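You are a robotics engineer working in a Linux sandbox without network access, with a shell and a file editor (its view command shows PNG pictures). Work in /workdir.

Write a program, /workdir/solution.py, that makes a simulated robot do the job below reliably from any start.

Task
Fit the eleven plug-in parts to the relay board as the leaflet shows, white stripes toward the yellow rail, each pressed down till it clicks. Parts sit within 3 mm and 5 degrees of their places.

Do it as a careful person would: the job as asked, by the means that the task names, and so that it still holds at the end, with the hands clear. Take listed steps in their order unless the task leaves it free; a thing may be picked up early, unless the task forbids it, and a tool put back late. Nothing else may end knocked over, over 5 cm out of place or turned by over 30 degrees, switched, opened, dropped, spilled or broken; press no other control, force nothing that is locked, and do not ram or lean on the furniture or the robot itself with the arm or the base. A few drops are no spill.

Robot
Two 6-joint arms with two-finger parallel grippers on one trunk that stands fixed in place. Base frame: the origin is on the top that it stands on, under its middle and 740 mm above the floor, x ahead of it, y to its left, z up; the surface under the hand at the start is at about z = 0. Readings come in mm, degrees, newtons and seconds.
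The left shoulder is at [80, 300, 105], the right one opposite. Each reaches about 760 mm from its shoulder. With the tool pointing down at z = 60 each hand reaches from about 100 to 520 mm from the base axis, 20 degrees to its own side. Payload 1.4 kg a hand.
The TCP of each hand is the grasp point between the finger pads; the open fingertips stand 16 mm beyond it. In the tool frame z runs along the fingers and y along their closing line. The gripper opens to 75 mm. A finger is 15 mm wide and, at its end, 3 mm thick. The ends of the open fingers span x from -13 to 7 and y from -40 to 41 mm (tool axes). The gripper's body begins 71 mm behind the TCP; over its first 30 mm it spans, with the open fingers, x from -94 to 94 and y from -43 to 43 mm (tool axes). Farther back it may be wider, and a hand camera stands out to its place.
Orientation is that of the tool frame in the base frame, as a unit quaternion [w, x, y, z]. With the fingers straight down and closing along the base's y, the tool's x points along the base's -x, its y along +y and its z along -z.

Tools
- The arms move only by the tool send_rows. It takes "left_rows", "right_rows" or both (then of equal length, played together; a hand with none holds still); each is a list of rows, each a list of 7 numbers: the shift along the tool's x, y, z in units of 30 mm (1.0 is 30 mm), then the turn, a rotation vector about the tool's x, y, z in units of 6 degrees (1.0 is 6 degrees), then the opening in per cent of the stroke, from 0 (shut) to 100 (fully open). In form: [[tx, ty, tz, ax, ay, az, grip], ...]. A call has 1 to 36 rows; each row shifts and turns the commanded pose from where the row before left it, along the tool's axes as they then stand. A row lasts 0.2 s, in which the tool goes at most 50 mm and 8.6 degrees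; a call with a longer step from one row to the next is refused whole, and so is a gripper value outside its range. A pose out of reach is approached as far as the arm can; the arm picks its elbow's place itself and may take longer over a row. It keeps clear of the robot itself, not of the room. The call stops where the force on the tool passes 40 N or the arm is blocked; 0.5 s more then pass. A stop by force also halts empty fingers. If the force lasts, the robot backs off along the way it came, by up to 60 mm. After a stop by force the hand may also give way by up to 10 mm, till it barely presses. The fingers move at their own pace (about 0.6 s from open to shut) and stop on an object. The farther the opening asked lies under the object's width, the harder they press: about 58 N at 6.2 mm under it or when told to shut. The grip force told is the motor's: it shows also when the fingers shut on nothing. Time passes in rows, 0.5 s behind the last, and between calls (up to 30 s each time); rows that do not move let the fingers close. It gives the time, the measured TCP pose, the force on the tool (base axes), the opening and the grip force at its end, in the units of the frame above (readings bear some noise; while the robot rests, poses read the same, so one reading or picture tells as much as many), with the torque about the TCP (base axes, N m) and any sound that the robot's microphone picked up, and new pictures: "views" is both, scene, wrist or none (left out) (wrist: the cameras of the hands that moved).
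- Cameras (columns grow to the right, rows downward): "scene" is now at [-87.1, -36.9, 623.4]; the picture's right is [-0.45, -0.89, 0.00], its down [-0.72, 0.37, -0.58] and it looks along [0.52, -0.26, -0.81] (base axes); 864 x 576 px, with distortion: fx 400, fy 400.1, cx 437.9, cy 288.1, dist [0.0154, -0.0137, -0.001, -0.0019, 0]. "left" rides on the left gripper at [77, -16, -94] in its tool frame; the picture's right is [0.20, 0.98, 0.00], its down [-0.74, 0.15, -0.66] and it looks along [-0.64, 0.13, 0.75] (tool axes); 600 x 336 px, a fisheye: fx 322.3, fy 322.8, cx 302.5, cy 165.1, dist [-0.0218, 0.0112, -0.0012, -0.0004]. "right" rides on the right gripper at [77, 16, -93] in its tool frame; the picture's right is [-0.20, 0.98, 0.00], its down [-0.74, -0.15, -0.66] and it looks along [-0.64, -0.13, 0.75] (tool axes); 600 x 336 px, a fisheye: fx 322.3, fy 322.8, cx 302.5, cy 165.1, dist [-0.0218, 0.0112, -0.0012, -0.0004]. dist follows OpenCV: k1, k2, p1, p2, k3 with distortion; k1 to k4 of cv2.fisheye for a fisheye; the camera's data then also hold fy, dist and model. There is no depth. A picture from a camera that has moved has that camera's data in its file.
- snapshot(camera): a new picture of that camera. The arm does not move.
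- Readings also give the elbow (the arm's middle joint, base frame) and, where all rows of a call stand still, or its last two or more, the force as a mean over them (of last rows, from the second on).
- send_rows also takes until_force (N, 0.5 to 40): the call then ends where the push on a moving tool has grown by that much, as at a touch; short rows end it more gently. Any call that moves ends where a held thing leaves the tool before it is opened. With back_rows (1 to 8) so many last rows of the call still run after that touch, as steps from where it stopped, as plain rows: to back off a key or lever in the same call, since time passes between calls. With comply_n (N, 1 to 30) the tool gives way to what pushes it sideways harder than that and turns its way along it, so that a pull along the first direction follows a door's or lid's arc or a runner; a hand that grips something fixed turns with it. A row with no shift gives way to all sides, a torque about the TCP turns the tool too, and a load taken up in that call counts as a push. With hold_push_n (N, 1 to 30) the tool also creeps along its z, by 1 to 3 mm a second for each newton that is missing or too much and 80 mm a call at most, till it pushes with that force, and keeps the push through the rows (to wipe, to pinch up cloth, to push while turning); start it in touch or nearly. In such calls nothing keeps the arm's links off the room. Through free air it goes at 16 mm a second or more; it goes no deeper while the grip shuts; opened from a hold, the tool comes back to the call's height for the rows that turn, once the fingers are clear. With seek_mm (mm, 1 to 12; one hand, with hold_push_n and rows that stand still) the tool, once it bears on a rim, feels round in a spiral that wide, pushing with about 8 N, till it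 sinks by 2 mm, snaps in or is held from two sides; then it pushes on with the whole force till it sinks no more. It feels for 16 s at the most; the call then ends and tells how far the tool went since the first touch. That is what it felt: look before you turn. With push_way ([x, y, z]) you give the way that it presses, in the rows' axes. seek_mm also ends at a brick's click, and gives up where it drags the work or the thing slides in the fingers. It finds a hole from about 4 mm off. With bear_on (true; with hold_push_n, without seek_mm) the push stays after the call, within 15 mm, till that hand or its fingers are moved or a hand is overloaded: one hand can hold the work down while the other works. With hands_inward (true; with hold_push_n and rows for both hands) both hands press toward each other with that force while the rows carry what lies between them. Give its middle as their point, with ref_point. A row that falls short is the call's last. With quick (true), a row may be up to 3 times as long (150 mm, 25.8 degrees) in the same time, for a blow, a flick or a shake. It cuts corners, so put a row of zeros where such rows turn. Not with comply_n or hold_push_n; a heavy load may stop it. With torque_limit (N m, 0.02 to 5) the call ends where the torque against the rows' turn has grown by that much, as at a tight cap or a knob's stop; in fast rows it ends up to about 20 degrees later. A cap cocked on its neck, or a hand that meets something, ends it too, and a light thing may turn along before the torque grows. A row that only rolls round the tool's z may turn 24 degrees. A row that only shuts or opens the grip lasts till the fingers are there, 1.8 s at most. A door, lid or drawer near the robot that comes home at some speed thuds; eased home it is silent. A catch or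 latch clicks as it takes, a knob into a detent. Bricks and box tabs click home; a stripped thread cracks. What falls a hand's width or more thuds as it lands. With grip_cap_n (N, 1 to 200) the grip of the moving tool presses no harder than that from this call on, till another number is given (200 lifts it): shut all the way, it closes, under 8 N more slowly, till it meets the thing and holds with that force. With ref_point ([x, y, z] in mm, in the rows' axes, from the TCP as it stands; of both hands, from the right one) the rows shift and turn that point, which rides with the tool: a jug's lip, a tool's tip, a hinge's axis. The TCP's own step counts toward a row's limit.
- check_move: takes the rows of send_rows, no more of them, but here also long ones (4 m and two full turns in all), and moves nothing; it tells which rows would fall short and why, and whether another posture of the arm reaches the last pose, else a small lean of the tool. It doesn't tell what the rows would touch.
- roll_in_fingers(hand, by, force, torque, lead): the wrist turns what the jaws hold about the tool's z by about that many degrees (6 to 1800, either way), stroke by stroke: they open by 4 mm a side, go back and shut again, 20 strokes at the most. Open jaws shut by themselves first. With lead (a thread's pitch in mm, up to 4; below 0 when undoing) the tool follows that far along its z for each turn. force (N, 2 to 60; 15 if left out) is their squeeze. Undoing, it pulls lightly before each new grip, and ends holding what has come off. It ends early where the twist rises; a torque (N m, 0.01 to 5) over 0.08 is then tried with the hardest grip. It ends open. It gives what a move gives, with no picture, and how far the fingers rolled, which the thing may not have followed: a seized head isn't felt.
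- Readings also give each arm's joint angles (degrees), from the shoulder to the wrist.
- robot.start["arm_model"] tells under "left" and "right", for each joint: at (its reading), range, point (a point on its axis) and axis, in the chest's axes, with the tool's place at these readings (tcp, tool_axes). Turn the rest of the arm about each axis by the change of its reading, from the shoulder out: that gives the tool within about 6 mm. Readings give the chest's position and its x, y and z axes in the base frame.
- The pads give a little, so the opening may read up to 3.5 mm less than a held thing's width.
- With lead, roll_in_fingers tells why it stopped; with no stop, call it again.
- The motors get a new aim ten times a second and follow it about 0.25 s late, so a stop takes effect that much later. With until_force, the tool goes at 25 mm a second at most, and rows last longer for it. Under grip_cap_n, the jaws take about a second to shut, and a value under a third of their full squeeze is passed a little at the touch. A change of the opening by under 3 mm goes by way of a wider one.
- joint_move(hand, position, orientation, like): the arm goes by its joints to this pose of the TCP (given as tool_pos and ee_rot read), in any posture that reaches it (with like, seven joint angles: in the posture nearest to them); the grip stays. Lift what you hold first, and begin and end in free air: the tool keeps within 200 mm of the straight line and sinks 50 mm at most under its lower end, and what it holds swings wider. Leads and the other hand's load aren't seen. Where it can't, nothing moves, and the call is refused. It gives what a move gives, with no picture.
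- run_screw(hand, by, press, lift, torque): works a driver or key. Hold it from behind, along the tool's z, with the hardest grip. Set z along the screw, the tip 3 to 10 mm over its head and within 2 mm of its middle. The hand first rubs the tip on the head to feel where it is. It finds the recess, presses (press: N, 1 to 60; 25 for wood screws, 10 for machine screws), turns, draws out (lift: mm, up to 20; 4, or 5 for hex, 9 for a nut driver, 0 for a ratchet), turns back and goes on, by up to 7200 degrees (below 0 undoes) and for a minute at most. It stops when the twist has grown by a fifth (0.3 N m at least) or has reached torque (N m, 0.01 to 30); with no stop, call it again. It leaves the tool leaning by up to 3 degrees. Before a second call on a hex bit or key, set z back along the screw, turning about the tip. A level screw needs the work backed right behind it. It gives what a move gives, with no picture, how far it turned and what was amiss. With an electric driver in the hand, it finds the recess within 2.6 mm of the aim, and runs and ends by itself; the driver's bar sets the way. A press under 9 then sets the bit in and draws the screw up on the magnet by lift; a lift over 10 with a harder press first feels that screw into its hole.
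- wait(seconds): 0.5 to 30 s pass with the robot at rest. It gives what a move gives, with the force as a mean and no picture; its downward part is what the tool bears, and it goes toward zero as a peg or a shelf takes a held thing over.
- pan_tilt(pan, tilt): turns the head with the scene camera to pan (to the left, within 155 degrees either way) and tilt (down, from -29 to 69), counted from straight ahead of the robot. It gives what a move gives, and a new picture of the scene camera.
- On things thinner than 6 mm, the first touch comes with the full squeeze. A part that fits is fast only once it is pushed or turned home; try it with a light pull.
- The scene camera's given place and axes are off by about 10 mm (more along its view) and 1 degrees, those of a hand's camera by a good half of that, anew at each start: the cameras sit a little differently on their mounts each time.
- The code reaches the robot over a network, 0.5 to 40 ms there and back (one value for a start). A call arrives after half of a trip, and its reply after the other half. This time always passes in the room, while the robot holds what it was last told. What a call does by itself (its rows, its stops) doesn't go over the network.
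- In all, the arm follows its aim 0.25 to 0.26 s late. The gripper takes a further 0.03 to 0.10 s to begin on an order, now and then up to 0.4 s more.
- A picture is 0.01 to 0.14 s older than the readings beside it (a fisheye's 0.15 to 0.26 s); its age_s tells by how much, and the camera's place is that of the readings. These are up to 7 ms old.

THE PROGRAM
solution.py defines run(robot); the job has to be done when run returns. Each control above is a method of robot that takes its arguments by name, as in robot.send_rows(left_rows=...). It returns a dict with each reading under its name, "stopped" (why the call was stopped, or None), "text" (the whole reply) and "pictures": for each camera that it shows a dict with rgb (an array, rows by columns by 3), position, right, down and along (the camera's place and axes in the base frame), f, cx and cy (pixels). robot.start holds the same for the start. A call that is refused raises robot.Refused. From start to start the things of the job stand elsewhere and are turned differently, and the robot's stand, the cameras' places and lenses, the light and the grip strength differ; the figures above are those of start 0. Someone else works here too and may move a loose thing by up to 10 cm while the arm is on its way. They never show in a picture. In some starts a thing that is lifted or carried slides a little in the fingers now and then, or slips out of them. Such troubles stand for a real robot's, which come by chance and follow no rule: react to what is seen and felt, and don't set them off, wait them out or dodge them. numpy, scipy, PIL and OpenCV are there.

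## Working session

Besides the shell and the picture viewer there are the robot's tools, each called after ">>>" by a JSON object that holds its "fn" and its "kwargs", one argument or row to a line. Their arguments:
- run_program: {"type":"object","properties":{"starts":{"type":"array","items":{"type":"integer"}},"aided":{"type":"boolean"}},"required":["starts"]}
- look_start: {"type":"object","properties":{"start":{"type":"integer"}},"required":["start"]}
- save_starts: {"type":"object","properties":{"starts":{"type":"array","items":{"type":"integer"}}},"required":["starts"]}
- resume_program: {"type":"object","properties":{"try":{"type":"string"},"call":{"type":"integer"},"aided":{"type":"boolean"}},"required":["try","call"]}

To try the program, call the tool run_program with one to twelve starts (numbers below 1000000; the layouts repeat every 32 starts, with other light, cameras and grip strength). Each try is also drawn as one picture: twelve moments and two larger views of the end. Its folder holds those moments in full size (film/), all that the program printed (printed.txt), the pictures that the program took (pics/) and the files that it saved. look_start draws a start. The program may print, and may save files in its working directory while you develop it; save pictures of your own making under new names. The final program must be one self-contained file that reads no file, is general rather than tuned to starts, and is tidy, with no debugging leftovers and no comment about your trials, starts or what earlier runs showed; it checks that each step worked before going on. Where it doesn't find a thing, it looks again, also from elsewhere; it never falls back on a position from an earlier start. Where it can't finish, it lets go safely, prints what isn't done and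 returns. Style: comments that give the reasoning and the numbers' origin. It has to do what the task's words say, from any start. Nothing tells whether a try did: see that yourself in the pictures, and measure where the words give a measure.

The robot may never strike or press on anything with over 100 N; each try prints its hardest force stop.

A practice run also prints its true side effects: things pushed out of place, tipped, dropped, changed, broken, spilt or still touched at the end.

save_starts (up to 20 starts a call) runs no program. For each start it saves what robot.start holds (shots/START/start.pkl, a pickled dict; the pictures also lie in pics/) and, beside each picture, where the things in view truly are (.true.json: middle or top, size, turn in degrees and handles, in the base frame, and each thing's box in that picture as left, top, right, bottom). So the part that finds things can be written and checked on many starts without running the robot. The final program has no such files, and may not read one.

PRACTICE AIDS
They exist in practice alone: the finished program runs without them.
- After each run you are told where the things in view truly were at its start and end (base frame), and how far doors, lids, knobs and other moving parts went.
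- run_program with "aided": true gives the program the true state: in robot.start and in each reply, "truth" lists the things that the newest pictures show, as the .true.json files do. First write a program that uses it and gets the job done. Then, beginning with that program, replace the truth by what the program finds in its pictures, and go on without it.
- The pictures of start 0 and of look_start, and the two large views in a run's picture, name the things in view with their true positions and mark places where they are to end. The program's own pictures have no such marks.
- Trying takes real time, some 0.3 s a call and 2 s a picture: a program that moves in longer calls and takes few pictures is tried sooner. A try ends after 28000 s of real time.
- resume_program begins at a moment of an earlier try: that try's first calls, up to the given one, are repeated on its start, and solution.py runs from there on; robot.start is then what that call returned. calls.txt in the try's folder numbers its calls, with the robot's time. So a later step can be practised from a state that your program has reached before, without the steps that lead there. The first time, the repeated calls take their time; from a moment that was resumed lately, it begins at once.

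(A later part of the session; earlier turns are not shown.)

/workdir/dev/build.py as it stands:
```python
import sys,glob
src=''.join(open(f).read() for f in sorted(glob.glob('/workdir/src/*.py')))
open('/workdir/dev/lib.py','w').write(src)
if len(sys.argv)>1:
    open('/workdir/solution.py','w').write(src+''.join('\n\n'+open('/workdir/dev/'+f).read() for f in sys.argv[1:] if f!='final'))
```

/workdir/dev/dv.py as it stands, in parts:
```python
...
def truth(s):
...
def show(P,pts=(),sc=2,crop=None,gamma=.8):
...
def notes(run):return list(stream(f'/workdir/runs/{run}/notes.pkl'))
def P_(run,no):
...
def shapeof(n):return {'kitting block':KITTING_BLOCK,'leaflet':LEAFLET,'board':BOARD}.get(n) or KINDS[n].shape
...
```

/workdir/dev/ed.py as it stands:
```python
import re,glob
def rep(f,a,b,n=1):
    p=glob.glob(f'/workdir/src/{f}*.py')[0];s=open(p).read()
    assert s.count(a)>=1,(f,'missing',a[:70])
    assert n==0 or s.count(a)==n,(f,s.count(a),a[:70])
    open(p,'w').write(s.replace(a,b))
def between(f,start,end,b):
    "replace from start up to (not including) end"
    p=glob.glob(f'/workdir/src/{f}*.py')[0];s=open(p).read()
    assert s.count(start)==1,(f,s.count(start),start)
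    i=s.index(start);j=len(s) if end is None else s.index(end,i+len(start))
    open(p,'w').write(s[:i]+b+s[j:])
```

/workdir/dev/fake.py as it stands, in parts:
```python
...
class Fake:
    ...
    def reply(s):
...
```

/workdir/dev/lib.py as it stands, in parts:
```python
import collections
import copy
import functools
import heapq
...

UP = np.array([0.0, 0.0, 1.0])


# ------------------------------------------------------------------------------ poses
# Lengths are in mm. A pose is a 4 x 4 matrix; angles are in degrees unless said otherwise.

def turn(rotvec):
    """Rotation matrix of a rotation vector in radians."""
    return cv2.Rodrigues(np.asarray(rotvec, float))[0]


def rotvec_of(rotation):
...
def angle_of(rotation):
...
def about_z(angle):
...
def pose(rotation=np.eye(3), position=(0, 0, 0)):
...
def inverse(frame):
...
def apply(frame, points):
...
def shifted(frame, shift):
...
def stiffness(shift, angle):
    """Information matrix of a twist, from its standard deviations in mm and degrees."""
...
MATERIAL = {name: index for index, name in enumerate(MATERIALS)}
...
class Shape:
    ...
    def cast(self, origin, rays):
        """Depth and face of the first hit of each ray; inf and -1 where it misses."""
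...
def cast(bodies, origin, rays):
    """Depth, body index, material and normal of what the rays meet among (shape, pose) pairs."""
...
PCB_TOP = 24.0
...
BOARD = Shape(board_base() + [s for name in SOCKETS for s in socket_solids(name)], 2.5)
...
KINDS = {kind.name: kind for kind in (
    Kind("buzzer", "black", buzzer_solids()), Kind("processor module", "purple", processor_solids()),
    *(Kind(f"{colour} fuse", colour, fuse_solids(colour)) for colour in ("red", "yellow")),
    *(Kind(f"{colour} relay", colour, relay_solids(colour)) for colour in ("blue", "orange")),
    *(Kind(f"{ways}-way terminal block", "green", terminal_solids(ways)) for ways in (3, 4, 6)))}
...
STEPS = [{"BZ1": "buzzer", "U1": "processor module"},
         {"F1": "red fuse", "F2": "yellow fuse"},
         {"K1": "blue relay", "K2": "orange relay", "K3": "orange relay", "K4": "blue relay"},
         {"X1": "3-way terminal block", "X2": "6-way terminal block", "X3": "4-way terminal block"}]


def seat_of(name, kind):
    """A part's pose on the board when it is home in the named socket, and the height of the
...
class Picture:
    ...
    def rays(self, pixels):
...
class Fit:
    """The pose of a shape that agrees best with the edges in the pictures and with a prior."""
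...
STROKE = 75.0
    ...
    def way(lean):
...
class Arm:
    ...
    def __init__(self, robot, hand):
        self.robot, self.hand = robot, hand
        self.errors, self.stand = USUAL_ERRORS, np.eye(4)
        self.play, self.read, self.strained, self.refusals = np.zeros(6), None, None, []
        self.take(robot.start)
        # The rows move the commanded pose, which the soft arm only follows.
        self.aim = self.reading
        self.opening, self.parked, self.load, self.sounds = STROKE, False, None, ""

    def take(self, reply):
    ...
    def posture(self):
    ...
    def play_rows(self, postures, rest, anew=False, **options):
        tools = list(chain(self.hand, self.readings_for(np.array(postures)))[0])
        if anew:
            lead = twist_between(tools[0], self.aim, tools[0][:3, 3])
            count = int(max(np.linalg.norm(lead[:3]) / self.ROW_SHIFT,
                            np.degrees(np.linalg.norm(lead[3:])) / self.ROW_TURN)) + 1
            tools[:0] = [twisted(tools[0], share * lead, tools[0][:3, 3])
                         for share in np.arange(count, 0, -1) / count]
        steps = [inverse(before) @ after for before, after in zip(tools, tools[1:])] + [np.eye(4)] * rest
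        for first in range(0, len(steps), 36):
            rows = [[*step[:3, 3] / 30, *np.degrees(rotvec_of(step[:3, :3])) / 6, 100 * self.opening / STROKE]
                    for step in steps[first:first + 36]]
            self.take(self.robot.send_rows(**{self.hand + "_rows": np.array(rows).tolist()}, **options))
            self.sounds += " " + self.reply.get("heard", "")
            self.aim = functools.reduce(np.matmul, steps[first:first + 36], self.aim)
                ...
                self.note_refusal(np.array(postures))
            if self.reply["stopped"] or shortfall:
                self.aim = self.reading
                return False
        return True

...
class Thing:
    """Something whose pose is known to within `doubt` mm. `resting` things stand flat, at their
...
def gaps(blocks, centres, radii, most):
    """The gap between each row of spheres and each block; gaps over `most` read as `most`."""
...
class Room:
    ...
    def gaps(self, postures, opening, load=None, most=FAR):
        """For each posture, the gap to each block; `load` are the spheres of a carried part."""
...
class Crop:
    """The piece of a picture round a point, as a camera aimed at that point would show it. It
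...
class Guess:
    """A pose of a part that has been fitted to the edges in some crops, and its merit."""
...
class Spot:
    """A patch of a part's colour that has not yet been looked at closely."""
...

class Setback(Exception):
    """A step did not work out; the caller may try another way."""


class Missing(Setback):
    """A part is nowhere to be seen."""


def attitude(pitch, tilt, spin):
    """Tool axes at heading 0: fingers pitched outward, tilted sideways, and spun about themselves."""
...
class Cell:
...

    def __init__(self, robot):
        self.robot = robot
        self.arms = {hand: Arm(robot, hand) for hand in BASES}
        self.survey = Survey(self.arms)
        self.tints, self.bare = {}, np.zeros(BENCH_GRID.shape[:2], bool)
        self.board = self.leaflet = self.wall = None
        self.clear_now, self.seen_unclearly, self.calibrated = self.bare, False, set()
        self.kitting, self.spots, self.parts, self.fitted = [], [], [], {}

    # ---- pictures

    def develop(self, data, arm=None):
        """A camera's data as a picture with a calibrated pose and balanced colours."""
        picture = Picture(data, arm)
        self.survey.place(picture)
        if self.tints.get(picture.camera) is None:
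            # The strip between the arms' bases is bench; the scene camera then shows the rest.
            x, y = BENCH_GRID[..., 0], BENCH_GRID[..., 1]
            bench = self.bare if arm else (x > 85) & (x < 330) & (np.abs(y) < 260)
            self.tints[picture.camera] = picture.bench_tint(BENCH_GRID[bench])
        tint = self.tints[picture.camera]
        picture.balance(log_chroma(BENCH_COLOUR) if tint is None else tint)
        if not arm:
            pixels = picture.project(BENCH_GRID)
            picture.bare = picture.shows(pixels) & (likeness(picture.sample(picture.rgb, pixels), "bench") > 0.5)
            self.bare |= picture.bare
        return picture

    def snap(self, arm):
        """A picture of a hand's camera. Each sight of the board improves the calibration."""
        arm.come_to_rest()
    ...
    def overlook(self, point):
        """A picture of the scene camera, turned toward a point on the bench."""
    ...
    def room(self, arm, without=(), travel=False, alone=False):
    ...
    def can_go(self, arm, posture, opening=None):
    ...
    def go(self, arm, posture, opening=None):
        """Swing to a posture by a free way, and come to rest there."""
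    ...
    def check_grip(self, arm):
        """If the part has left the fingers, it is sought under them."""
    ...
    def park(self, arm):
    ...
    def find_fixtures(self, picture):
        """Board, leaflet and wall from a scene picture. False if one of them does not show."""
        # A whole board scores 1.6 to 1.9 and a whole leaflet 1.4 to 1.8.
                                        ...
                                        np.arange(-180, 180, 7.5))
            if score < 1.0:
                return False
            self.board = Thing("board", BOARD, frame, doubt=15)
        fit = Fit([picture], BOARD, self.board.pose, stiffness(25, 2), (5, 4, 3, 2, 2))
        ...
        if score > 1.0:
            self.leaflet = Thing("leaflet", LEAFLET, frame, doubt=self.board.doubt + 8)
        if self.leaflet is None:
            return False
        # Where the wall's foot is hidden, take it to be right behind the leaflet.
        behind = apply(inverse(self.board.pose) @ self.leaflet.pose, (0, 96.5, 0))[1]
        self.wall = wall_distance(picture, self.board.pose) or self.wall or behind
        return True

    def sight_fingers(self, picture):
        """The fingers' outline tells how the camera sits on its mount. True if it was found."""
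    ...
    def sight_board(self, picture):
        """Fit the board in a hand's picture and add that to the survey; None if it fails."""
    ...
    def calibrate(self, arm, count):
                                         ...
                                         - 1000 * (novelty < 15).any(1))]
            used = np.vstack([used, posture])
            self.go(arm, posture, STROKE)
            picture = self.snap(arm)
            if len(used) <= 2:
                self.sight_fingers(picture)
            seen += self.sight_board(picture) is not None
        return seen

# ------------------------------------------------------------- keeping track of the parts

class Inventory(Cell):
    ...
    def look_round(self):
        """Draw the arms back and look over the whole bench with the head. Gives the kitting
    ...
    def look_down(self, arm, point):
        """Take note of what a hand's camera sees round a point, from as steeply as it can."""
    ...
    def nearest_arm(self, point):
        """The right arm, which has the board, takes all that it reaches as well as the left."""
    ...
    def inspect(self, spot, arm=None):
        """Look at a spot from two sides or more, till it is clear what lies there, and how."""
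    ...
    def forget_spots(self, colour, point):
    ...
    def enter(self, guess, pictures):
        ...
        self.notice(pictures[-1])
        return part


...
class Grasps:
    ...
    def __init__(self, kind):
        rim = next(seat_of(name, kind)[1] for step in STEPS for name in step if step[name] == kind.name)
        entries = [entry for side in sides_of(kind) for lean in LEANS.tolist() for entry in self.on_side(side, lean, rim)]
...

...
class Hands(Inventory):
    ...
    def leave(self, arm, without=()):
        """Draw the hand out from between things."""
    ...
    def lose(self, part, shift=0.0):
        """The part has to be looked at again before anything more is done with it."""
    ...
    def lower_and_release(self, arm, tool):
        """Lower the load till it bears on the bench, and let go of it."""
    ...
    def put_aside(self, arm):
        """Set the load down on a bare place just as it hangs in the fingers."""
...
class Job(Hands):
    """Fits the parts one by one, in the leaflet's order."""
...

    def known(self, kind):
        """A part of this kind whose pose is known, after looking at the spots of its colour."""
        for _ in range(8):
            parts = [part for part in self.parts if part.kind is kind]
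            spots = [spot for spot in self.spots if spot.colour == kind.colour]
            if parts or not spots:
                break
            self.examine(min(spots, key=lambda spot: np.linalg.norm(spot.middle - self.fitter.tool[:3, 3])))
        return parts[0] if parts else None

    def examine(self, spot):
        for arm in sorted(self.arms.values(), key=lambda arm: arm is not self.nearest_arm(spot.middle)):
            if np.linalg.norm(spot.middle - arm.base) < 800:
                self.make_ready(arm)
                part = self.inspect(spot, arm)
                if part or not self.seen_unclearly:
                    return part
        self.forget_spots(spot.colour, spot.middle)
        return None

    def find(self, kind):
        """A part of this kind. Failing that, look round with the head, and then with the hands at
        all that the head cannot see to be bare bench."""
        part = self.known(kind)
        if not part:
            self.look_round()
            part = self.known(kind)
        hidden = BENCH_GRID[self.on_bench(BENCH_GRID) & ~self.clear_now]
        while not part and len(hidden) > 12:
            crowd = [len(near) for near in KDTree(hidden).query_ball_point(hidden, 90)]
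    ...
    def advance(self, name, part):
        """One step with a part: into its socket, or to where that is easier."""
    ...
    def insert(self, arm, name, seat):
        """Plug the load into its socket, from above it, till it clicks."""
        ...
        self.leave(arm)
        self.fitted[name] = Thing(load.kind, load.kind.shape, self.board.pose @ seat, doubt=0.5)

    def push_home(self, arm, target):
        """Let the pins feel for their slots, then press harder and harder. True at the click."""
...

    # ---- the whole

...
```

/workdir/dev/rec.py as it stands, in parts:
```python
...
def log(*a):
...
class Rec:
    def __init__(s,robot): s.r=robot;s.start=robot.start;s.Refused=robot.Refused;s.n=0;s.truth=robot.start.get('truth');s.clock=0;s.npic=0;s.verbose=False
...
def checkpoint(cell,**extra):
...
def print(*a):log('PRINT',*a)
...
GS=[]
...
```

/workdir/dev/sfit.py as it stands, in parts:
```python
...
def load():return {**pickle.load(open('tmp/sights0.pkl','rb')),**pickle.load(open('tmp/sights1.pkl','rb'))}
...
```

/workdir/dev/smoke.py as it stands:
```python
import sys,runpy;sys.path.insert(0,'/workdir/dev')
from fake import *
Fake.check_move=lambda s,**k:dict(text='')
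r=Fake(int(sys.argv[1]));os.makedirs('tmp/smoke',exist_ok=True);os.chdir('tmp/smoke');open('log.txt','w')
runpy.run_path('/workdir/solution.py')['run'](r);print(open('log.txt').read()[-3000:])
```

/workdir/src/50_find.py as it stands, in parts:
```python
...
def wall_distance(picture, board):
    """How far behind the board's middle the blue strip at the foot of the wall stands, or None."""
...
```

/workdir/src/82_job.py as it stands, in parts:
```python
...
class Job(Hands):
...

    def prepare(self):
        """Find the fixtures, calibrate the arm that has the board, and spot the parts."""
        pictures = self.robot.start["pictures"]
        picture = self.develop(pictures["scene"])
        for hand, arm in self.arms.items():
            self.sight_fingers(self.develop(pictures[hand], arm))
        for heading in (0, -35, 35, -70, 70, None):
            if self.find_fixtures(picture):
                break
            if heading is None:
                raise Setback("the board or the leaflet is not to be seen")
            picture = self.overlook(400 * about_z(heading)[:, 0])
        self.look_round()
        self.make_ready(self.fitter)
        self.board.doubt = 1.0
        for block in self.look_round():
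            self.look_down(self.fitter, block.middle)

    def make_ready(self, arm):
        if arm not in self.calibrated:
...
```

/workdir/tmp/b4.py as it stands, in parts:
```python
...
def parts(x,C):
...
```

```bash
cd /workdir; export OMP_NUM_THREADS=1 OPENBLAS_NUM_THREADS=1; cat > tmp/g1.py <<'E'
import sys;sys.path.insert(0,'/workdir/dev')
from dv import *
ims=[]
for run in ['016_start1','016_start2','016_start4','016_start5']:
    n=len(os.listdir(f'runs/{run}/p'))
    for no in (n,n-2):
        P=P_(run,no)
        if not P.fisheye: continue
        bodies=[(BOARD,P.board)]+[(shapeof(k),T) for k,T in P.things]
        N=[x for x in notes(run) if x[0]==no and x[3]=='load']
        if N: P.pose=N[-1][1];bodies.append((KINDS[N[-1][4]].shape,N[-1][5]))
        f=Fit([P],BOARD,P.board,stiffness(3,1),(8,5,3,2,2),bodies[1:]);bodies[0]=(BOARD,f.pose)
        c,r=np.meshgrid(np.arange(600),np.arange(336));rays=P.rays(np.dstack([c,r])).reshape(-1,3)
        d,b,m,nn=cast(bodies+P.fingers,P.eye,rays)
        out=[]
        for nm,mask in dict(pcb=m==MATERIAL['pcb'],head=m==MATERIAL['header'],top=(m==MATERIAL['green'])&(nn[:,2]>.7),side=(m==MATERIAL['green'])&(nn[:,2]<.7)).items():
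            mask=cv2.erode(mask.reshape(336,600).astype(np.uint8),np.ones((5,5)))>0
            if mask.sum()>20:
                v=P.rgb[mask];l=np.log(v+12)
                out.append(f'{nm} G{np.percentile(v[:,1],[10,50,90]).round()} rg{np.median(l[:,0]-l[:,1]):.2f} bg{np.median(l[:,2]-l[:,1]):.2f}')
        print(run,no,*out,sep=' | ')
        if no==n:ims.append(show(P,[],1))
cv2.imwrite('tmp/m.png',np.vstack([np.hstack(ims[:2]),np.hstack(ims[2:4])]))
E
python3 tmp/g1.py
```

```text
016_start1 | 119 | pcb G[ 54.  81. 100.] rg-0.37 bg-0.32 | head G[19. 30. 45.] rg-0.54 bg-0.45 | side G[49. 60. 64.] rg-0.54 bg-0.43
016_start1 | 117 | pcb G[ 53.  79. 100.] rg-0.37 bg-0.32 | head G[19. 32. 51.] rg-0.60 bg-0.49 | side G[50. 62. 68.] rg-0.55 bg-0.43
016_start2 | 157 | pcb G[ 42.  57. 128.] rg-0.63 bg-0.38 | head G[35. 58. 64.] rg-0.73 bg-0.50 | top G[46. 61. 97.] rg-0.61 bg-0.44 | side G[ 92. 101. 107.] rg-0.72 bg-0.51
016_start2 | 155 | top G[50. 65. 93.] rg-0.53 bg-0.40 | side G[94. 96. 99.] rg-0.61 bg-0.41
016_start4 | 173 | pcb G[53. 75. 95.] rg-0.64 bg-0.38 | head G[38. 51. 85.] rg-0.84 bg-0.54 | top G[ 48.  67. 106.] rg-0.62 bg-0.44 | side G[48. 93. 98.] rg-0.72 bg-0.50
016_start4 | 171 | top G[ 16.  57. 100.] rg-0.59 bg-0.43 | side G[92. 93. 96.] rg-0.59 bg-0.32
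016_start5 | 132 | pcb G[ 56.  78. 100.] rg-0.59 bg-0.37 | head G[41. 54. 93.] rg-0.78 bg-0.51 | top G[ 50.  67. 102.] rg-0.59 bg-0.43 | side G[ 51.  97. 102.] rg-0.71 bg-0.51
016_start5 | 130 | top G[19. 35. 50.] rg-0.41 bg-0.35 | side G[80. 82. 84.] rg-0.61 bg-0.38
```

View /workdir/tmp/m.png

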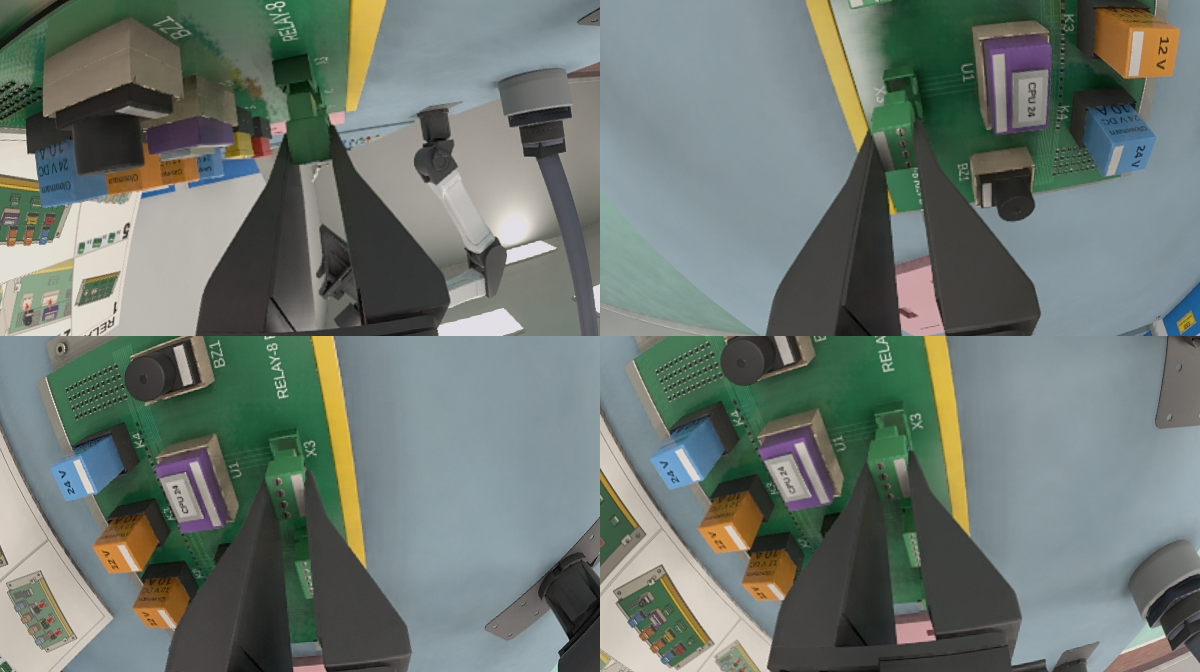

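```bash
cd /workdir; export OMP_NUM_THREADS=1 OPENBLAS_NUM_THREADS=1; cat > tmp/e1.py <<'E'
import sys;sys.path.insert(0,'dev')
from ed import *
rep('60','''class Setback(Exception):
    """A step did not work out; the caller may try another way."""


class Missing(Setback):
    """A part is nowhere to be seen."""


''','')
rep('10','''UP = np.array([0.0, 0.0, 1.0])

''','''UP = np.array([0.0, 0.0, 1.0])


class Setback(Exception):
    """A step did not work out; the caller may try another way."""


class Stuck(Exception):
    """An arm is stopped at every move; more tries could do harm."""

''')
rep('40','''        self.opening, self.parked, self.load, self.sounds = STROKE, False, None, ""
''','''        self.opening, self.parked, self.load, self.sounds, self.halts = STROKE, False, None, "", 0
''')
rep('40','''            if self.reply["stopped"] or shortfall:
''','''            hard = any(words in (self.reply["stopped"] or "") for words in ("passed its limit", "blocked"))
            self.halts = self.halts + 1 if hard else 0
            if self.halts > 4:
                raise Stuck(f"the {self.hand} arm cannot move")
            if self.reply["stopped"] or shortfall:
''')
between('82','    def prepare(self):','    def make_ready(','''    def prepare(self):
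        """Find the fixtures, calibrate the arm that has the board, and spot the parts."""
        pictures = self.robot.start["pictures"]
        if not self.survey.sightings:
            self.find_fixtures(self.develop(pictures["scene"]))
            for hand, arm in self.arms.items():
                self.sight_fingers(self.develop(pictures[hand], arm))
        for heading in (0, -35, 35, -70, 70):
            if not self.leaflet:
                self.find_fixtures(self.overlook(400 * about_z(heading)[:, 0]))
        if not self.leaflet:
            raise Setback("the board or the leaflet is not to be seen")
        self.look_round()
        self.make_ready(self.fitter)
        self.board.doubt = 1.0
        for block in self.look_round():
            self.look_down(self.fitter, block.middle)

''')
E
python3 - <<'E'
import re
s=open('/workdir/src/82_job.py').read()
print(s.count('Missing'))
E
grep -n "Missing" src/*.py
```

```text
2
src/60_cell.py:8:class Missing(Setback):
src/82_job.py:76:            raise Missing(f"no {kind.name} is to be found")
src/82_job.py:226:            except Missing:
```

```bash
cd /workdir; export OMP_NUM_THREADS=1 OPENBLAS_NUM_THREADS=1; python3 - <<'E'
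import sys;sys.path.insert(0,'/workdir/dev')
from dv import *
import collections
for s in range(0,32,3):
    c=collections.Counter(t['name'] for t in truth(s));print(s,sum(c.values()),{k:v for k,v in c.items() if v>1})
print([(t['name'],t['centre']) for t in truth(26)])
E
```

```text
0 13 {'blue relay': 2, 'orange relay': 2, 'kitting block': 2}
3 14 {'blue relay': 2, 'orange relay': 2, 'kitting block': 2}
6 14 {'blue relay': 2, 'orange relay': 2, 'kitting block': 2}
9 14 {'blue relay': 2, 'orange relay': 2, 'kitting block': 2}
12 13 {'blue relay': 2, 'orange relay': 2, 'kitting block': 2}
15 14 {'blue relay': 2, 'orange relay': 2, 'kitting block': 2}
18 14 {'blue relay': 2, 'orange relay': 2, 'kitting block': 2}
21 14 {'blue relay': 2, 'orange relay': 2, 'kitting block': 2}
24 14 {'blue relay': 2, 'orange relay': 2, 'kitting block': 2}
27 14 {'blue relay': 2, 'orange relay': 2, 'kitting block': 2}
30 14 {'blue relay': 2, 'orange relay': 2, 'kitting block': 2}
[('blue relay', [252.0, 203.0, 19.0]), ('orange relay', [105.0, 122.0, 19.0]), ('orange relay', [310.0, 113.0, 19.0]), ('blue relay', [662.0, -498.0, 19.0]), ('red fuse', [177.0, -117.0, 9.0]), ('yellow fuse', [703.0, -287.0, 5.0]), ('processor module', [614.0, -248.0, 13.0]), ('plug-in buzzer', [180.0, -266.0, 16.0]), ('three-way terminal block', [201.0, -226.0, 13.0]), ('six-way terminal block', [463.0, -337.0, 8.0]), ('four-way terminal block', [377.0, -10.0, 13.0]), ('kitting block', [562.0, -385.0, 6.0]), ('leaflet', [587.0, -2.0, 133.0]), ('kitting block', [180.0, -4.0, 6.0])]
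```

```bash
cd /workdir; export OMP_NUM_THREADS=1 OPENBLAS_NUM_THREADS=1; cat > tmp/e1.py <<'E'
import sys;sys.path.insert(0,'dev')
from ed import *
rep('60','''class Setback(Exception):
    """A step did not work out; the caller may try another way."""


class Missing(Setback):
    """A part is nowhere to be seen."""


''','')
rep('10','''UP = np.array([0.0, 0.0, 1.0])

''','''UP = np.array([0.0, 0.0, 1.0])


class Setback(Exception):
    """A step did not work out; the caller may try another way."""


class Stuck(Exception):
    """An arm is stopped at every move; more tries could do harm."""

''')
rep('10','import copy\n','import contextlib\nimport copy\n')
rep('40','''        self.opening, self.parked, self.load, self.sounds = STROKE, False, None, ""
''','''        self.opening, self.parked, self.load, self.sounds, self.halts = STROKE, False, None, "", 0
''')
rep('40','''            if self.reply["stopped"] or shortfall:
''','''            hard = any(words in (self.reply["stopped"] or "") for words in ("passed its limit", "blocked"))
            self.halts = self.halts + 1 if hard else 0
            if self.halts > 4:
                raise Stuck(f"the {self.hand} arm cannot move")
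            if self.reply["stopped"] or shortfall:
''')
between('82','    def __init__(self, robot):','    def make_ready(','''    def __init__(self, robot):
        super().__init__(robot)
        # Grasps that were tried to no avail, by kind: the arm, and the tool's pose.
        self.failures = collections.defaultdict(list)
        self.false_spots = []
        # A picture that shows nothing of use can leave a fit without data: a setback too.
        self.troubles = (Setback, robot.Refused, ValueError, IndexError, cv2.error)

    def first_look(self):
        """Use the pictures of the start, while the arms still stand as they show them."""
        pictures = self.robot.start["pictures"]
        scene = self.develop(pictures["scene"])
        for hand, arm in self.arms.items():
            self.sight_fingers(self.develop(pictures[hand], arm))
        self.find_fixtures(scene)

    def prepare(self):
        """Find the fixtures, calibrate the arm that has the board, and spot the parts."""
        for heading in (0, -35, 35, -70, 70):
            if not self.leaflet:
                self.find_fixtures(self.overlook(400 * about_z(heading)[:, 0]))
        if not self.leaflet:
            raise Setback("the board or the leaflet is not to be seen")
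        self.look_round()
        self.make_ready(self.fitter)
        self.board.doubt = 1.0
        for block in self.look_round():
            self.look_down(self.fitter, block.middle)

''')
between('82','    def known(self, kind):','    def find(self, kind):','''    def known(self, kind):
        """A part of this kind whose pose is known, after looking at the spots of its colour."""
        def remoteness(thing):
            seen_before = sum(np.linalg.norm(thing.middle - point) < 40 for point in self.false_spots)
            return np.linalg.norm(thing.middle - self.board.middle) + 1000 * seen_before

        for _ in range(8):
            parts = [part for part in self.parts if part.kind is kind]
            spots = [spot for spot in self.spots if spot.colour == kind.colour]
            if parts or not spots:
                break
            self.examine(min(spots, key=remoteness))
        return min(parts, key=remoteness, default=None)

    def examine(self, spot):
        """Inspect a spot with the nearer arm, and with the other if that leaves it unclear."""
        for arm in sorted(self.arms.values(), key=lambda arm: arm is not self.nearest_arm(spot.middle)):
            if np.linalg.norm(spot.middle - arm.base) < 800:
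                self.make_ready(arm)
                part = self.inspect(spot, arm)
                if part:
                    return part
                if not self.seen_unclearly:
                    break
        self.false_spots.append(spot.middle)
        self.forget_spots(spot.colour, spot.middle)
        return None

''')
rep('82','''        if not part:
            raise Missing(f"no {kind.name} is to be found")
        return part
''','''        return part
''')
rep('82','''        """A part of this kind. Failing that, look round with the head, and then with the hands at
        all that the head cannot see to be bare bench."""''','''        """A part of this kind, or None. If none is known, look round with the head, and then with
        the hands at all that the head cannot see to be bare bench."""''')
rep('82','''        self.fitted[name] = Thing(load.kind, load.kind.shape, self.board.pose @ seat, doubt=0.5)
''','''        self.fitted[name] = Thing(load.kind, load.kind.shape, self.board.pose @ seat, doubt=0.5)
        self.confirm(name, arm, [self.snap(arm)], popped="pop" in arm.sounds.rpartition("snap")[2])
''')
between('82','    # ---- the whole',None,'''    # ---- checking

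    def shows_seated(self, part, pictures):
        """Whether the pictures show a part in its seat, and its stripe on the right side."""
        bodies = self.bodies([part])
        crops = [Crop(picture, part.middle, part.kind.colour, bodies) for picture in pictures]
        right, wrong = (Guess(part.kind, part.pose @ pose(about_z(angle)), False, crops, bodies, stiffness(1.5, 0.7))
                        for angle in (0, 180))
        return (right.filled + 1.5 * right.fit.share > 1.0 and is_seated(right.pose, part)
                and (not part.kind.striped or right.merit > 0.97 * wrong.merit))

    def confirm(self, name, arm, pictures, popped=False):
        """Make sure of a part that has clicked. If in doubt, it is inspected like a loose one; it
        counts as loose if it is then found elsewhere, is gone, or was heard to come out."""
        part = self.fitted[name]
        if not popped and self.shows_seated(part, pictures):
            return
        del self.fitted[name]
        try:
            found = self.inspect(Spot(part.kind.colour, part.middle, 500), arm)
        except Setback:
            found, self.seen_unclearly = None, True
        # A green part is hard to make out on the green board, so there the click is believed.
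        unsure = not found and (self.seen_unclearly or part.kind.colour == "green")
        if popped or not (unsure or found and is_seated(found.pose, part)):
            raise Setback(f"the {part.kind.name} is not seated in {name}")
        self.parts = [other for other in self.parts if other is not found]
        self.forget_spots(part.kind.colour, part.middle)
        self.fitted[name] = part

    def review(self):
        """Look the whole board over from above."""
        arm = self.fitter
        pictures = [self.look_down(arm, apply(self.board.pose, (x, 0, PCB_TOP))) for x in (-60, 60)]
        for name in list(self.fitted):
            with self.trying(name):
                self.confirm(name, arm, [picture for picture in pictures if picture])

    # ---- the whole

    @contextlib.contextmanager
    def trying(self, what):
        """After a setback the hands are made free, and the job goes on."""
        try:
            yield
        except self.troubles as trouble:
            print(f"setback at {what}: {trouble}")
            self.free_hands()

    def free_hands(self):
        """Draw the hands out from between things and set down what they hold: on a bare place,
        or as a last resort straight below, so that nothing is ever dropped."""
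        for arm, last_resort in itertools.product(self.arms.values(), (False, False, False, True)):
            try:
                self.check_grip(arm)
                spheres = arm.load and arm.load.spheres
                if not arm.parked and self.room(arm, travel=True).gaps(arm.posture[None], arm.width, spheres).min() < 0:
                    self.leave(arm)
                if arm.load and last_resort:
                    height = apply(arm.tool, spheres[:, :3])[:, 2].min()
                    self.lose(self.lower_and_release(arm, shifted(arm.tool, -height * UP)))
                elif arm.load:
                    self.put_aside(arm)
            except self.troubles as trouble:
                print(f"setback at freeing the {arm.hand} hand: {trouble}")

    def fit(self, name, kind):
        """A part may have to be dragged, fetched, turned and handed over before it can go in."""
        for _ in range(10):
            with self.trying(name):
                part = self.find(kind)
                if not part:
                    print(f"no {kind.name} is to be found")
                    break
                self.advance(name, part)
            if name in self.fitted:
                self.failures[kind].clear()
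                break

    def fit_all(self, step):
        """What fails is tried again after the rest of its step, which may have been in the way."""
        for name in 2 * list(step):
            if name not in self.fitted:
                self.fit(name, KINDS[step[name]])

    def assemble(self):
        with self.trying("the first look"):
            self.first_look()
        for _ in range(3):
            with self.trying("getting ready"):
                self.prepare()
                break
        else:
            return
        for step in STEPS:
            self.fit_all(step)
        with self.trying("the last look"):
            self.review()
        self.fit_all(PARTS)

    def work(self):
        try:
            self.assemble()
            for arm in 2 * list(self.arms.values()):
                with self.trying("drawing back"):
                    if self.leaflet and not arm.parked:
                        self.park(arm)
        except Stuck as stuck:
            print(stuck)
            with contextlib.suppress(Stuck):
                self.free_hands()
        left = [f"{name} ({kind})" for name, kind in PARTS.items() if name not in self.fitted]
        print("not fitted: " + ", ".join(left) if left else "all eleven parts are fitted")


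def is_seated(frame, part):
    """The task's limits: 3 mm and 5 degrees. A fuse fits either way round."""
    miss = inverse(part.pose) @ frame
    angle = min(angle_of(about_z(spin) @ miss[:3, :3]) for spin in ((0,) if part.kind.striped else (0, 180)))
    return np.linalg.norm(apply(miss, part.shape.middle) - part.shape.middle) < 3 and angle < 5


def run(robot):
    Job(robot).work()
''')
rep('22','''"X3": "4-way terminal block"}]
''','''"X3": "4-way terminal block"}]
PARTS = {name: kind for step in STEPS for name, kind in step.items()}
''')
rep('70','''next(seat_of(name, kind)[1] for step in STEPS for name in step if step[name] == kind.name)''','''next(seat_of(name, kind)[1] for name in PARTS if PARTS[name] == kind.name)''')
rep('60','''            used = np.vstack([used, posture])
            self.go(arm, posture, STROKE)
''','''            used = np.vstack([used, posture])
            if not self.can_go(arm, posture, STROKE):
                continue
            self.go(arm, posture, STROKE)
''')
rep('60','''            seen += self.sight_board(picture) is not None
        return seen
''','''            seen += self.sight_board(picture) is not None
        if seen < 2:
            raise Setback(f"the {arm.hand} hand's camera cannot make out the board")
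        return seen
''')
rep('60','''        """Board, leaflet and wall from a scene picture. False if one of them does not show."""''','''        """Board, leaflet and wall from a scene picture, as far as they show."""''')
rep('60','''            if score < 1.0:
                return False
''','''            if score < 1.0:
                return
''')
rep('60','''        if self.leaflet is None:
            return False
        # Where the wall's foot is hidden, take it to be right behind the leaflet.
        behind = apply(inverse(self.board.pose) @ self.leaflet.pose, (0, 96.5, 0))[1]
        self.wall = wall_distance(picture, self.board.pose) or self.wall or behind
        return True
''','''        if self.leaflet:
            # Where the wall's foot is hidden, take it to be right behind the leaflet.
            behind = apply(inverse(self.board.pose) @ self.leaflet.pose, (0, 96.5, 0))[1]
            self.wall = wall_distance(picture, self.board.pose) or self.wall or behind
''')
s=open('dev/rec.py').read()
s+='''
_ss=Job.shows_seated
def shows_seated(self,part,ps):
    r=_ss(self,part,ps);log('  seated',ps[-1].no,part.kind.name,r,*GS[-2:]);return r
Job.shows_seated=shows_seated
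_fh=Job.free_hands
def free_hands(self):
    import sys
    if sys.exc_info()[0] not in(None,Setback):log(traceback.format_exc())
    checkpoint(self);_fh(self)
Job.free_hands=free_hands
'''
open('dev/rec.py','w').write(s)
E
python3 tmp/e1.py && python3 dev/build.py rec.py && (rm -rf tmp/smoke; timeout 100 python3 dev/smoke.py 4; head -c 2500 tmp/smoke/log.txt)
```

```text
look round 6 bla(174,-136) pur(560,-254) ora(8,83) ora(198,-246) red(292,15) gre(634,-265) gre(333,140) blu(285,-267) yel(422,-465) gre(677,-518) blu(313,-274) blu(27,-145) 2 1
 X 39 17 calibrate the right hand's camera cannot make out the board
PRINT setback at getting ready: the right hand's camera cannot make out the board
look round 20 bla(174,-136) pur(560,-254) ora(8,83) ora(198,-246) red(292,15) gre(634,-265) gre(333,140) blu(285,-267) yel(422,-465) gre(677,-518) blu(313,-274) blu(27,-145) 2 1
 X 77 31 calibrate the right hand's camera cannot make out the board
PRINT setback at getting ready: the right hand's camera cannot make out the board
look round 34 bla(174,-136) pur(560,-254) ora(8,83) ora(198,-245) red(292,15) gre(634,-265) gre(333,140) blu(285,-267) yel(422,-465) gre(677,-518) blu(313,-274) blu(27,-145) 2 1
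 X 115 45 calibrate the right hand's camera cannot make out the board
PRINT setback at getting ready: the right hand's camera cannot make out the board
PRINT not fitted: BZ1 (buzzer), U1 (processor module), F1 (red fuse), F2 (yellow fuse), K1 (blue relay), K2 (orange relay), K3 (orange relay), K4 (blue relay), X1 (3-way terminal block), X2 (6-way terminal block), X3 (4-way terminal block)
== end cpu 36

look round 6 bla(174,-136) pur(560,-254) ora(8,83) ora(198,-246) red(292,15) gre(634,-265) gre(333,140) blu(285,-267) yel(422,-465) gre(677,-518) blu(313,-274) blu(27,-145) 2 1
 X 39 17 calibrate the right hand's camera cannot make out the board
PRINT setback at getting ready: the right hand's camera cannot make out the board
look round 20 bla(174,-136) pur(560,-254) ora(8,83) ora(198,-246) red(292,15) gre(634,-265) gre(333,140) blu(285,-267) yel(422,-465) gre(677,-518) blu(313,-274) blu(27,-145) 2 1
 X 77 31 calibrate the right hand's camera cannot make out the board
PRINT setback at getting ready: the right hand's camera cannot make out the board
look round 34 bla(174,-136) pur(560,-254) ora(8,83) ora(198,-245) red(292,15) gre(634,-265) gre(333,140) blu(285,-267) yel(422,-465) gre(677,-518) blu(313,-274) blu(27,-145) 2 1
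 X 115 45 calibrate the right hand's camera cannot make out the board
PRINT setback at getting ready: the right hand's camera cannot make out the board
PRINT not fitted: BZ1 (buzzer), U1 (processor module), F1 (red fuse), F2 (yellow fuse), K1 (blue relay), K2 (orange relay), K3 (orange relay), K4 (blue relay), X1 (3-way terminal block), X2 (6-way terminal block), X3 (4-way terminal block)
== end cpu 36
```

>>> {"fn": "run_program", "kwargs": {
  "starts": [0,26,21,29,18,30],
  "aided": true
}}

```text
start 0: the program ran to its end; ended at 1767 s after 1490 calls; force stops 0; side effects: none; picture: runs/021_start0/film.png
truly, at the start (base frame, mm): blue relay middle [231.0, -101.0, 19.0], turned 160.0 degrees; orange relay middle [473.0, -132.0, 19.0], turned -178.0 degrees; orange relay middle [359.0, 140.0, 19.0], turned -80.0 degrees; blue relay middle [538.0, -545.0, 19.0], turned -112.0 degrees; red fuse middle [211.0, -27.0, 5.0], turned -118.0 degrees; yellow fuse middle [386.0, -443.0, 9.0], turned 86.0 degrees; processor module middle [465.0, -698.0, 13.0], turned -38.0 degrees; plug-in buzzer middle [463.0, -197.0, 16.0], turned 47.0 degrees; three-way terminal block middle [344.0, -440.0, 17.0], turned -149.0 degrees; six-way terminal block middle [329.0, -723.0, 13.0], turned -167.0 degrees; four-way terminal block middle [130.0, 91.0, 13.0], turned -64.0 degrees; kitting block middle [325.0, -570.0, 6.0], turned -90.0 degrees; kitting block middle [325.0, -30.0, 6.0], turned -90.0 degrees
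truly, at the end (base frame, mm): blue relay middle [231.0, -101.0, 19.0], turned 160.0 degrees; orange relay middle [473.0, -132.0, 19.0], turned -178.0 degrees; blue relay middle [538.0, -545.0, 19.0], turned -112.0 degrees; red fuse middle [329.0, -216.0, 40.0], turned 90.0 degrees; yellow fuse middle [329.0, -272.0, 40.0], turned 90.0 degrees; processor module middle [329.0, -336.0, 39.0], turned -91.0 degrees; plug-in buzzer middle [323.0, -398.0, 41.0], turned -90.0 degrees; three-way terminal block middle [344.0, -440.0, 17.0], turned -149.0 degrees; six-way terminal block middle [329.0, -723.0, 13.0], turned -167.0 degrees; kitting block middle [325.0, -30.0, 6.0], turned -90.0 degrees; kitting block middle [325.0, -570.0, 6.0], turned -90.0 degrees; leaflet middle [612.0, -246.0, 133.0], turned -89.0 degrees

start 26: the program ran to its end; ended at 2570 s after 1184 calls; force stops 0; side effects: none; picture: runs/021_start26/film.png
truly, at the start (base frame, mm): blue relay middle [252.0, 203.0, 19.0], turned -12.0 degrees; orange relay middle [105.0, 122.0, 19.0], turned -104.0 degrees; orange relay middle [310.0, 113.0, 19.0], turned -131.0 degrees; blue relay middle [662.0, -498.0, 19.0], turned -25.0 degrees; red fuse middle [177.0, -117.0, 9.0], turned -60.0 degrees; yellow fuse middle [703.0, -287.0, 5.0], turned -123.0 degrees; processor module middle [614.0, -248.0, 13.0], turned 172.0 degrees; plug-in buzzer middle [180.0, -266.0, 16.0], turned -117.0 degrees; three-way terminal block middle [201.0, -226.0, 13.0], turned -19.0 degrees; six-way terminal block middle [463.0, -337.0, 8.0], turned 47.0 degrees; four-way terminal block middle [377.0, -10.0, 13.0], turned 60.0 degrees; kitting block middle [562.0, -385.0, 6.0], turned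 -45.0 degrees; leaflet middle [587.0, -2.0, 133.0], turned -49.0 degrees; kitting block middle [180.0, -4.0, 6.0], turned -45.0 degrees
truly, at the end (base frame, mm): blue relay middle [351.0, -96.0, 45.0], turned -45.0 degrees; orange relay middle [422.0, -166.0, 45.0], turned -45.0 degrees; orange relay middle [386.0, -131.0, 45.0], turned -45.0 degrees; blue relay middle [457.0, -201.0, 45.0], turned -45.0 degrees; red fuse middle [315.0, -132.0, 40.0], turned 135.0 degrees; yellow fuse middle [354.0, -172.0, 40.0], turned 135.0 degrees; processor module middle [399.0, -217.0, 39.0], turned -45.0 degrees; plug-in buzzer middle [439.0, -265.0, 41.0], turned -45.0 degrees; three-way terminal block middle [279.0, -168.0, 39.0], turned -45.0 degrees; six-way terminal block middle [321.0, -211.0, 39.0], turned -45.0 degrees; four-way terminal block middle [366.0, -256.0, 39.0], turned -45.0 degrees

start 21: the program ran to its end; ended at 3636 s after 1565 calls; force stops 0; side effects: none; picture: runs/021_start21/film.png
truly, at the start (base frame, mm): blue relay middle [96.0, 69.0, 19.0], turned 105.0 degrees; orange relay middle [297.0, 203.0, 19.0], turned 127.0 degrees; orange relay middle [420.0, -14.0, 19.0], turned -173.0 degrees; blue relay middle [399.0, -325.0, 19.0], turned -124.0 degrees; red fuse middle [312.0, -88.0, 7.0], turned 101.0 degrees; yellow fuse middle [815.0, -344.0, 5.0], turned -99.0 degrees; processor module middle [644.0, -249.0, 13.0], turned -153.0 degrees; plug-in buzzer middle [431.0, 91.0, 16.0], turned -169.0 degrees; three-way terminal block middle [448.0, -435.0, 13.0], turned -16.0 degrees; six-way terminal block middle [575.0, -295.0, 8.0], turned 101.0 degrees; four-way terminal block middle [252.0, -322.0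, 13.0], turned -114.0 degrees; kitting block middle [633.0, -385.0, 6.0], turned -45.0 degrees; kitting block middle [251.0, -4.0, 6.0], turned -45.0 degrees; leaflet middle [695.0, -79.0, 133.0], turned -41.0 degrees
truly, at the end (base frame, mm): blue relay middle [528.0, -202.0, 45.0], turned -45.0 degrees; orange relay middle [492.0, -166.0, 45.0], turned -45.0 degrees; orange relay middle [457.0, -131.0, 45.0], turned -45.0 degrees; blue relay middle [422.0, -95.0, 45.0], turned -45.0 degrees; red fuse middle [385.0, -132.0, 40.0], turned 135.0 degrees; yellow fuse middle [815.0, -344.0, 5.0], turned -99.0 degrees; processor module middle [470.0, -217.0, 39.0], turned -45.0 degrees; plug-in buzzer middle [510.0, -265.0, 41.0], turned -45.0 degrees; three-way terminal block middle [349.0, -168.0, 39.0], turned -45.0 degrees; six-way terminal block middle [392.0, -211.0, 39.0], turned -45.0 degrees; four-way terminal block middle [437.0, -256.0, 39.0], turned -45.0 degrees

start 29: the program ran to its end; ended at 1900 s after 892 calls; force stops 0; side effects: none; picture: runs/021_start29/film.png
truly, at the start (base frame, mm): blue relay middle [311.0, 138.0, 19.0], turned -52.0 degrees; orange relay middle [125.0, 104.0, 19.0], turned -169.0 degrees; orange relay middle [125.0, -145.0, 19.0], turned 134.0 degrees; blue relay middle [798.0, -397.0, 19.0], turned 25.0 degrees; red fuse middle [210.0, 146.0, 5.0], turned -39.0 degrees; yellow fuse middle [411.0, -328.0, 5.0], turned -139.0 degrees; processor module middle [437.0, -396.0, 13.0], turned -119.0 degrees; plug-in buzzer middle [366.0, 80.0, 16.0], turned 27.0 degrees; three-way terminal block middle [483.0, -370.0, 13.0], turned 165.0 degrees; six-way terminal block middle [337.0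, -298.0, 13.0], turned -171.0 degrees; four-way terminal block middle [234.0, 177.0, 13.0], turned -76.0 degrees; kitting block middle [633.0, -385.0, 6.0], turned -45.0 degrees; kitting block middle [251.0, -4.0, 6.0], turned -45.0 degrees; leaflet middle [646.0, -33.0, 133.0], turned -34.0 degrees
truly, at the end (base frame, mm): blue relay middle [422.0, -96.0, 45.0], turned -45.0 degrees; orange relay middle [493.0, -166.0, 45.0], turned -45.0 degrees; orange relay middle [457.0, -131.0, 45.0], turned -45.0 degrees; blue relay middle [798.0, -397.0, 19.0], turned 25.0 degrees; red fuse middle [385.0, -132.0, 40.0], turned 135.0 degrees; yellow fuse middle [425.0, -172.0, 40.0], turned 135.0 degrees; processor module middle [470.0, -217.0, 39.0], turned -45.0 degrees; plug-in buzzer middle [510.0, -265.0, 41.0], turned -46.0 degrees; three-way terminal block middle [349.0, -168.0, 39.0], turned -45.0 degrees; six-way terminal block middle [392.0, -211.0, 39.0], turned -45.0 degrees; four-way terminal block middle [437.0, -256.0, 39.0], turned -45.0 degrees

start 18: the program ran to its end; ended at 3651 s after 1529 calls; force stops 0; side effects: none; picture: runs/021_start18/film.png
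truly, at the start (base frame, mm): blue relay middle [319.0, -268.0, 19.0], turned -178.0 degrees; orange relay middle [356.0, 6.0, 19.0], turned 81.0 degrees; orange relay middle [299.0, -132.0, 23.0], turned -15.0 degrees; blue relay middle [452.0, -433.0, 19.0], turned 151.0 degrees; red fuse middle [205.0, 137.0, 5.0], turned -151.0 degrees; yellow fuse middle [641.0, -206.0, 5.0], turned 170.0 degrees; processor module middle [805.0, -292.0, 13.0], turned 87.0 degrees; plug-in buzzer middle [138.0, 44.0, 16.0], turned -160.0 degrees; three-way terminal block middle [579.0, -496.0, 13.0], turned -151.0 degrees; six-way terminal block middle [783.0, -418.0, 13.0], turned -6.0 degrees; four-way terminal block middle [189.0, -122.0, 8.0], turned 152.0 degrees; kitting block middle [633.0, -385.0, 6.0], turned -45.0 degrees; kitting block middle [223.0, -12.0, 6.0], turned -43.0 degrees; leaflet middle [666.0, 15.0, 133.0], turned -39.0 degrees
truly, at the end (base frame, mm): blue relay middle [528.0, -202.0, 45.0], turned -45.0 degrees; orange relay middle [493.0, -166.0, 45.0], turned -45.0 degrees; orange relay middle [457.0, -131.0, 45.0], turned -45.0 degrees; blue relay middle [422.0, -95.0, 45.0], turned -45.0 degrees; red fuse middle [385.0, -132.0, 40.0], turned 135.0 degrees; yellow fuse middle [425.0, -172.0, 40.0], turned 135.0 degrees; processor module middle [470.0, -217.0, 39.0], turned -45.0 degrees; plug-in buzzer middle [510.0, -265.0, 41.0], turned -46.0 degrees; three-way terminal block middle [349.0, -168.0, 39.0], turned -45.0 degrees; six-way terminal block middle [392.0, -211.0, 39.0], turned -45.0 degrees; four-way terminal block middle [437.0, -256.0, 39.0], turned -45.0 degrees

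start 30: the program ran to its end; ended at 1115 s after 607 calls; force stops 0; side effects: none; picture: runs/021_start30/film.png
truly, at the start (base frame, mm): blue relay middle [372.0, -1.0, 11.0], turned -134.0 degrees; orange relay middle [264.0, -270.0, 19.0], turned -97.0 degrees; orange relay middle [143.0, -89.0, 19.0], turned 116.0 degrees; blue relay middle [391.0, -333.0, 19.0], turned 146.0 degrees; red fuse middle [338.0, 106.0, 5.0], turned -116.0 degrees; yellow fuse middle [786.0, -386.0, 5.0], turned 120.0 degrees; processor module middle [465.0, -351.0, 13.0], turned 159.0 degrees; plug-in buzzer middle [138.0, 77.0, 16.0], turned 136.0 degrees; three-way terminal block middle [409.0, -483.0, 13.0], turned 88.0 degrees; six-way terminal block middle [600.0, -237.0, 17.0], turned -14.0 degrees; four-way terminal block middle [344.0, 177.0, 13.0], turned 134.0 degrees; kitting block middle [633.0, -385.0, 6.0], turned -45.0 degrees; leaflet middle [574.0, 5.0, 133.0], turned -43.0 degrees; kitting block middle [251.0, -4.0, 6.0], turned -45.0 degrees
truly, at the end (base frame, mm): blue relay middle [529.0, -202.0, 45.0], turned -45.0 degrees; orange relay middle [457.0, -131.0, 45.0], turned -45.0 degrees; orange relay middle [493.0, -166.0, 45.0], turned -45.0 degrees; blue relay middle [422.0, -95.0, 45.0], turned -45.0 degrees; red fuse middle [385.0, -132.0, 41.0], turned 135.0 degrees; yellow fuse middle [425.0, -172.0, 40.0], turned 135.0 degrees; processor module middle [470.0, -217.0, 39.0], turned -45.0 degrees; plug-in buzzer middle [510.0, -265.0, 41.0], turned -45.0 degrees; three-way terminal block middle [349.0, -168.0, 39.0], turned -45.0 degrees; six-way terminal block middle [392.0, -211.0, 39.0], turned -45.0 degrees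; four-way terminal block middle [437.0, -256.0, 39.0], turned -45.0 degrees
```

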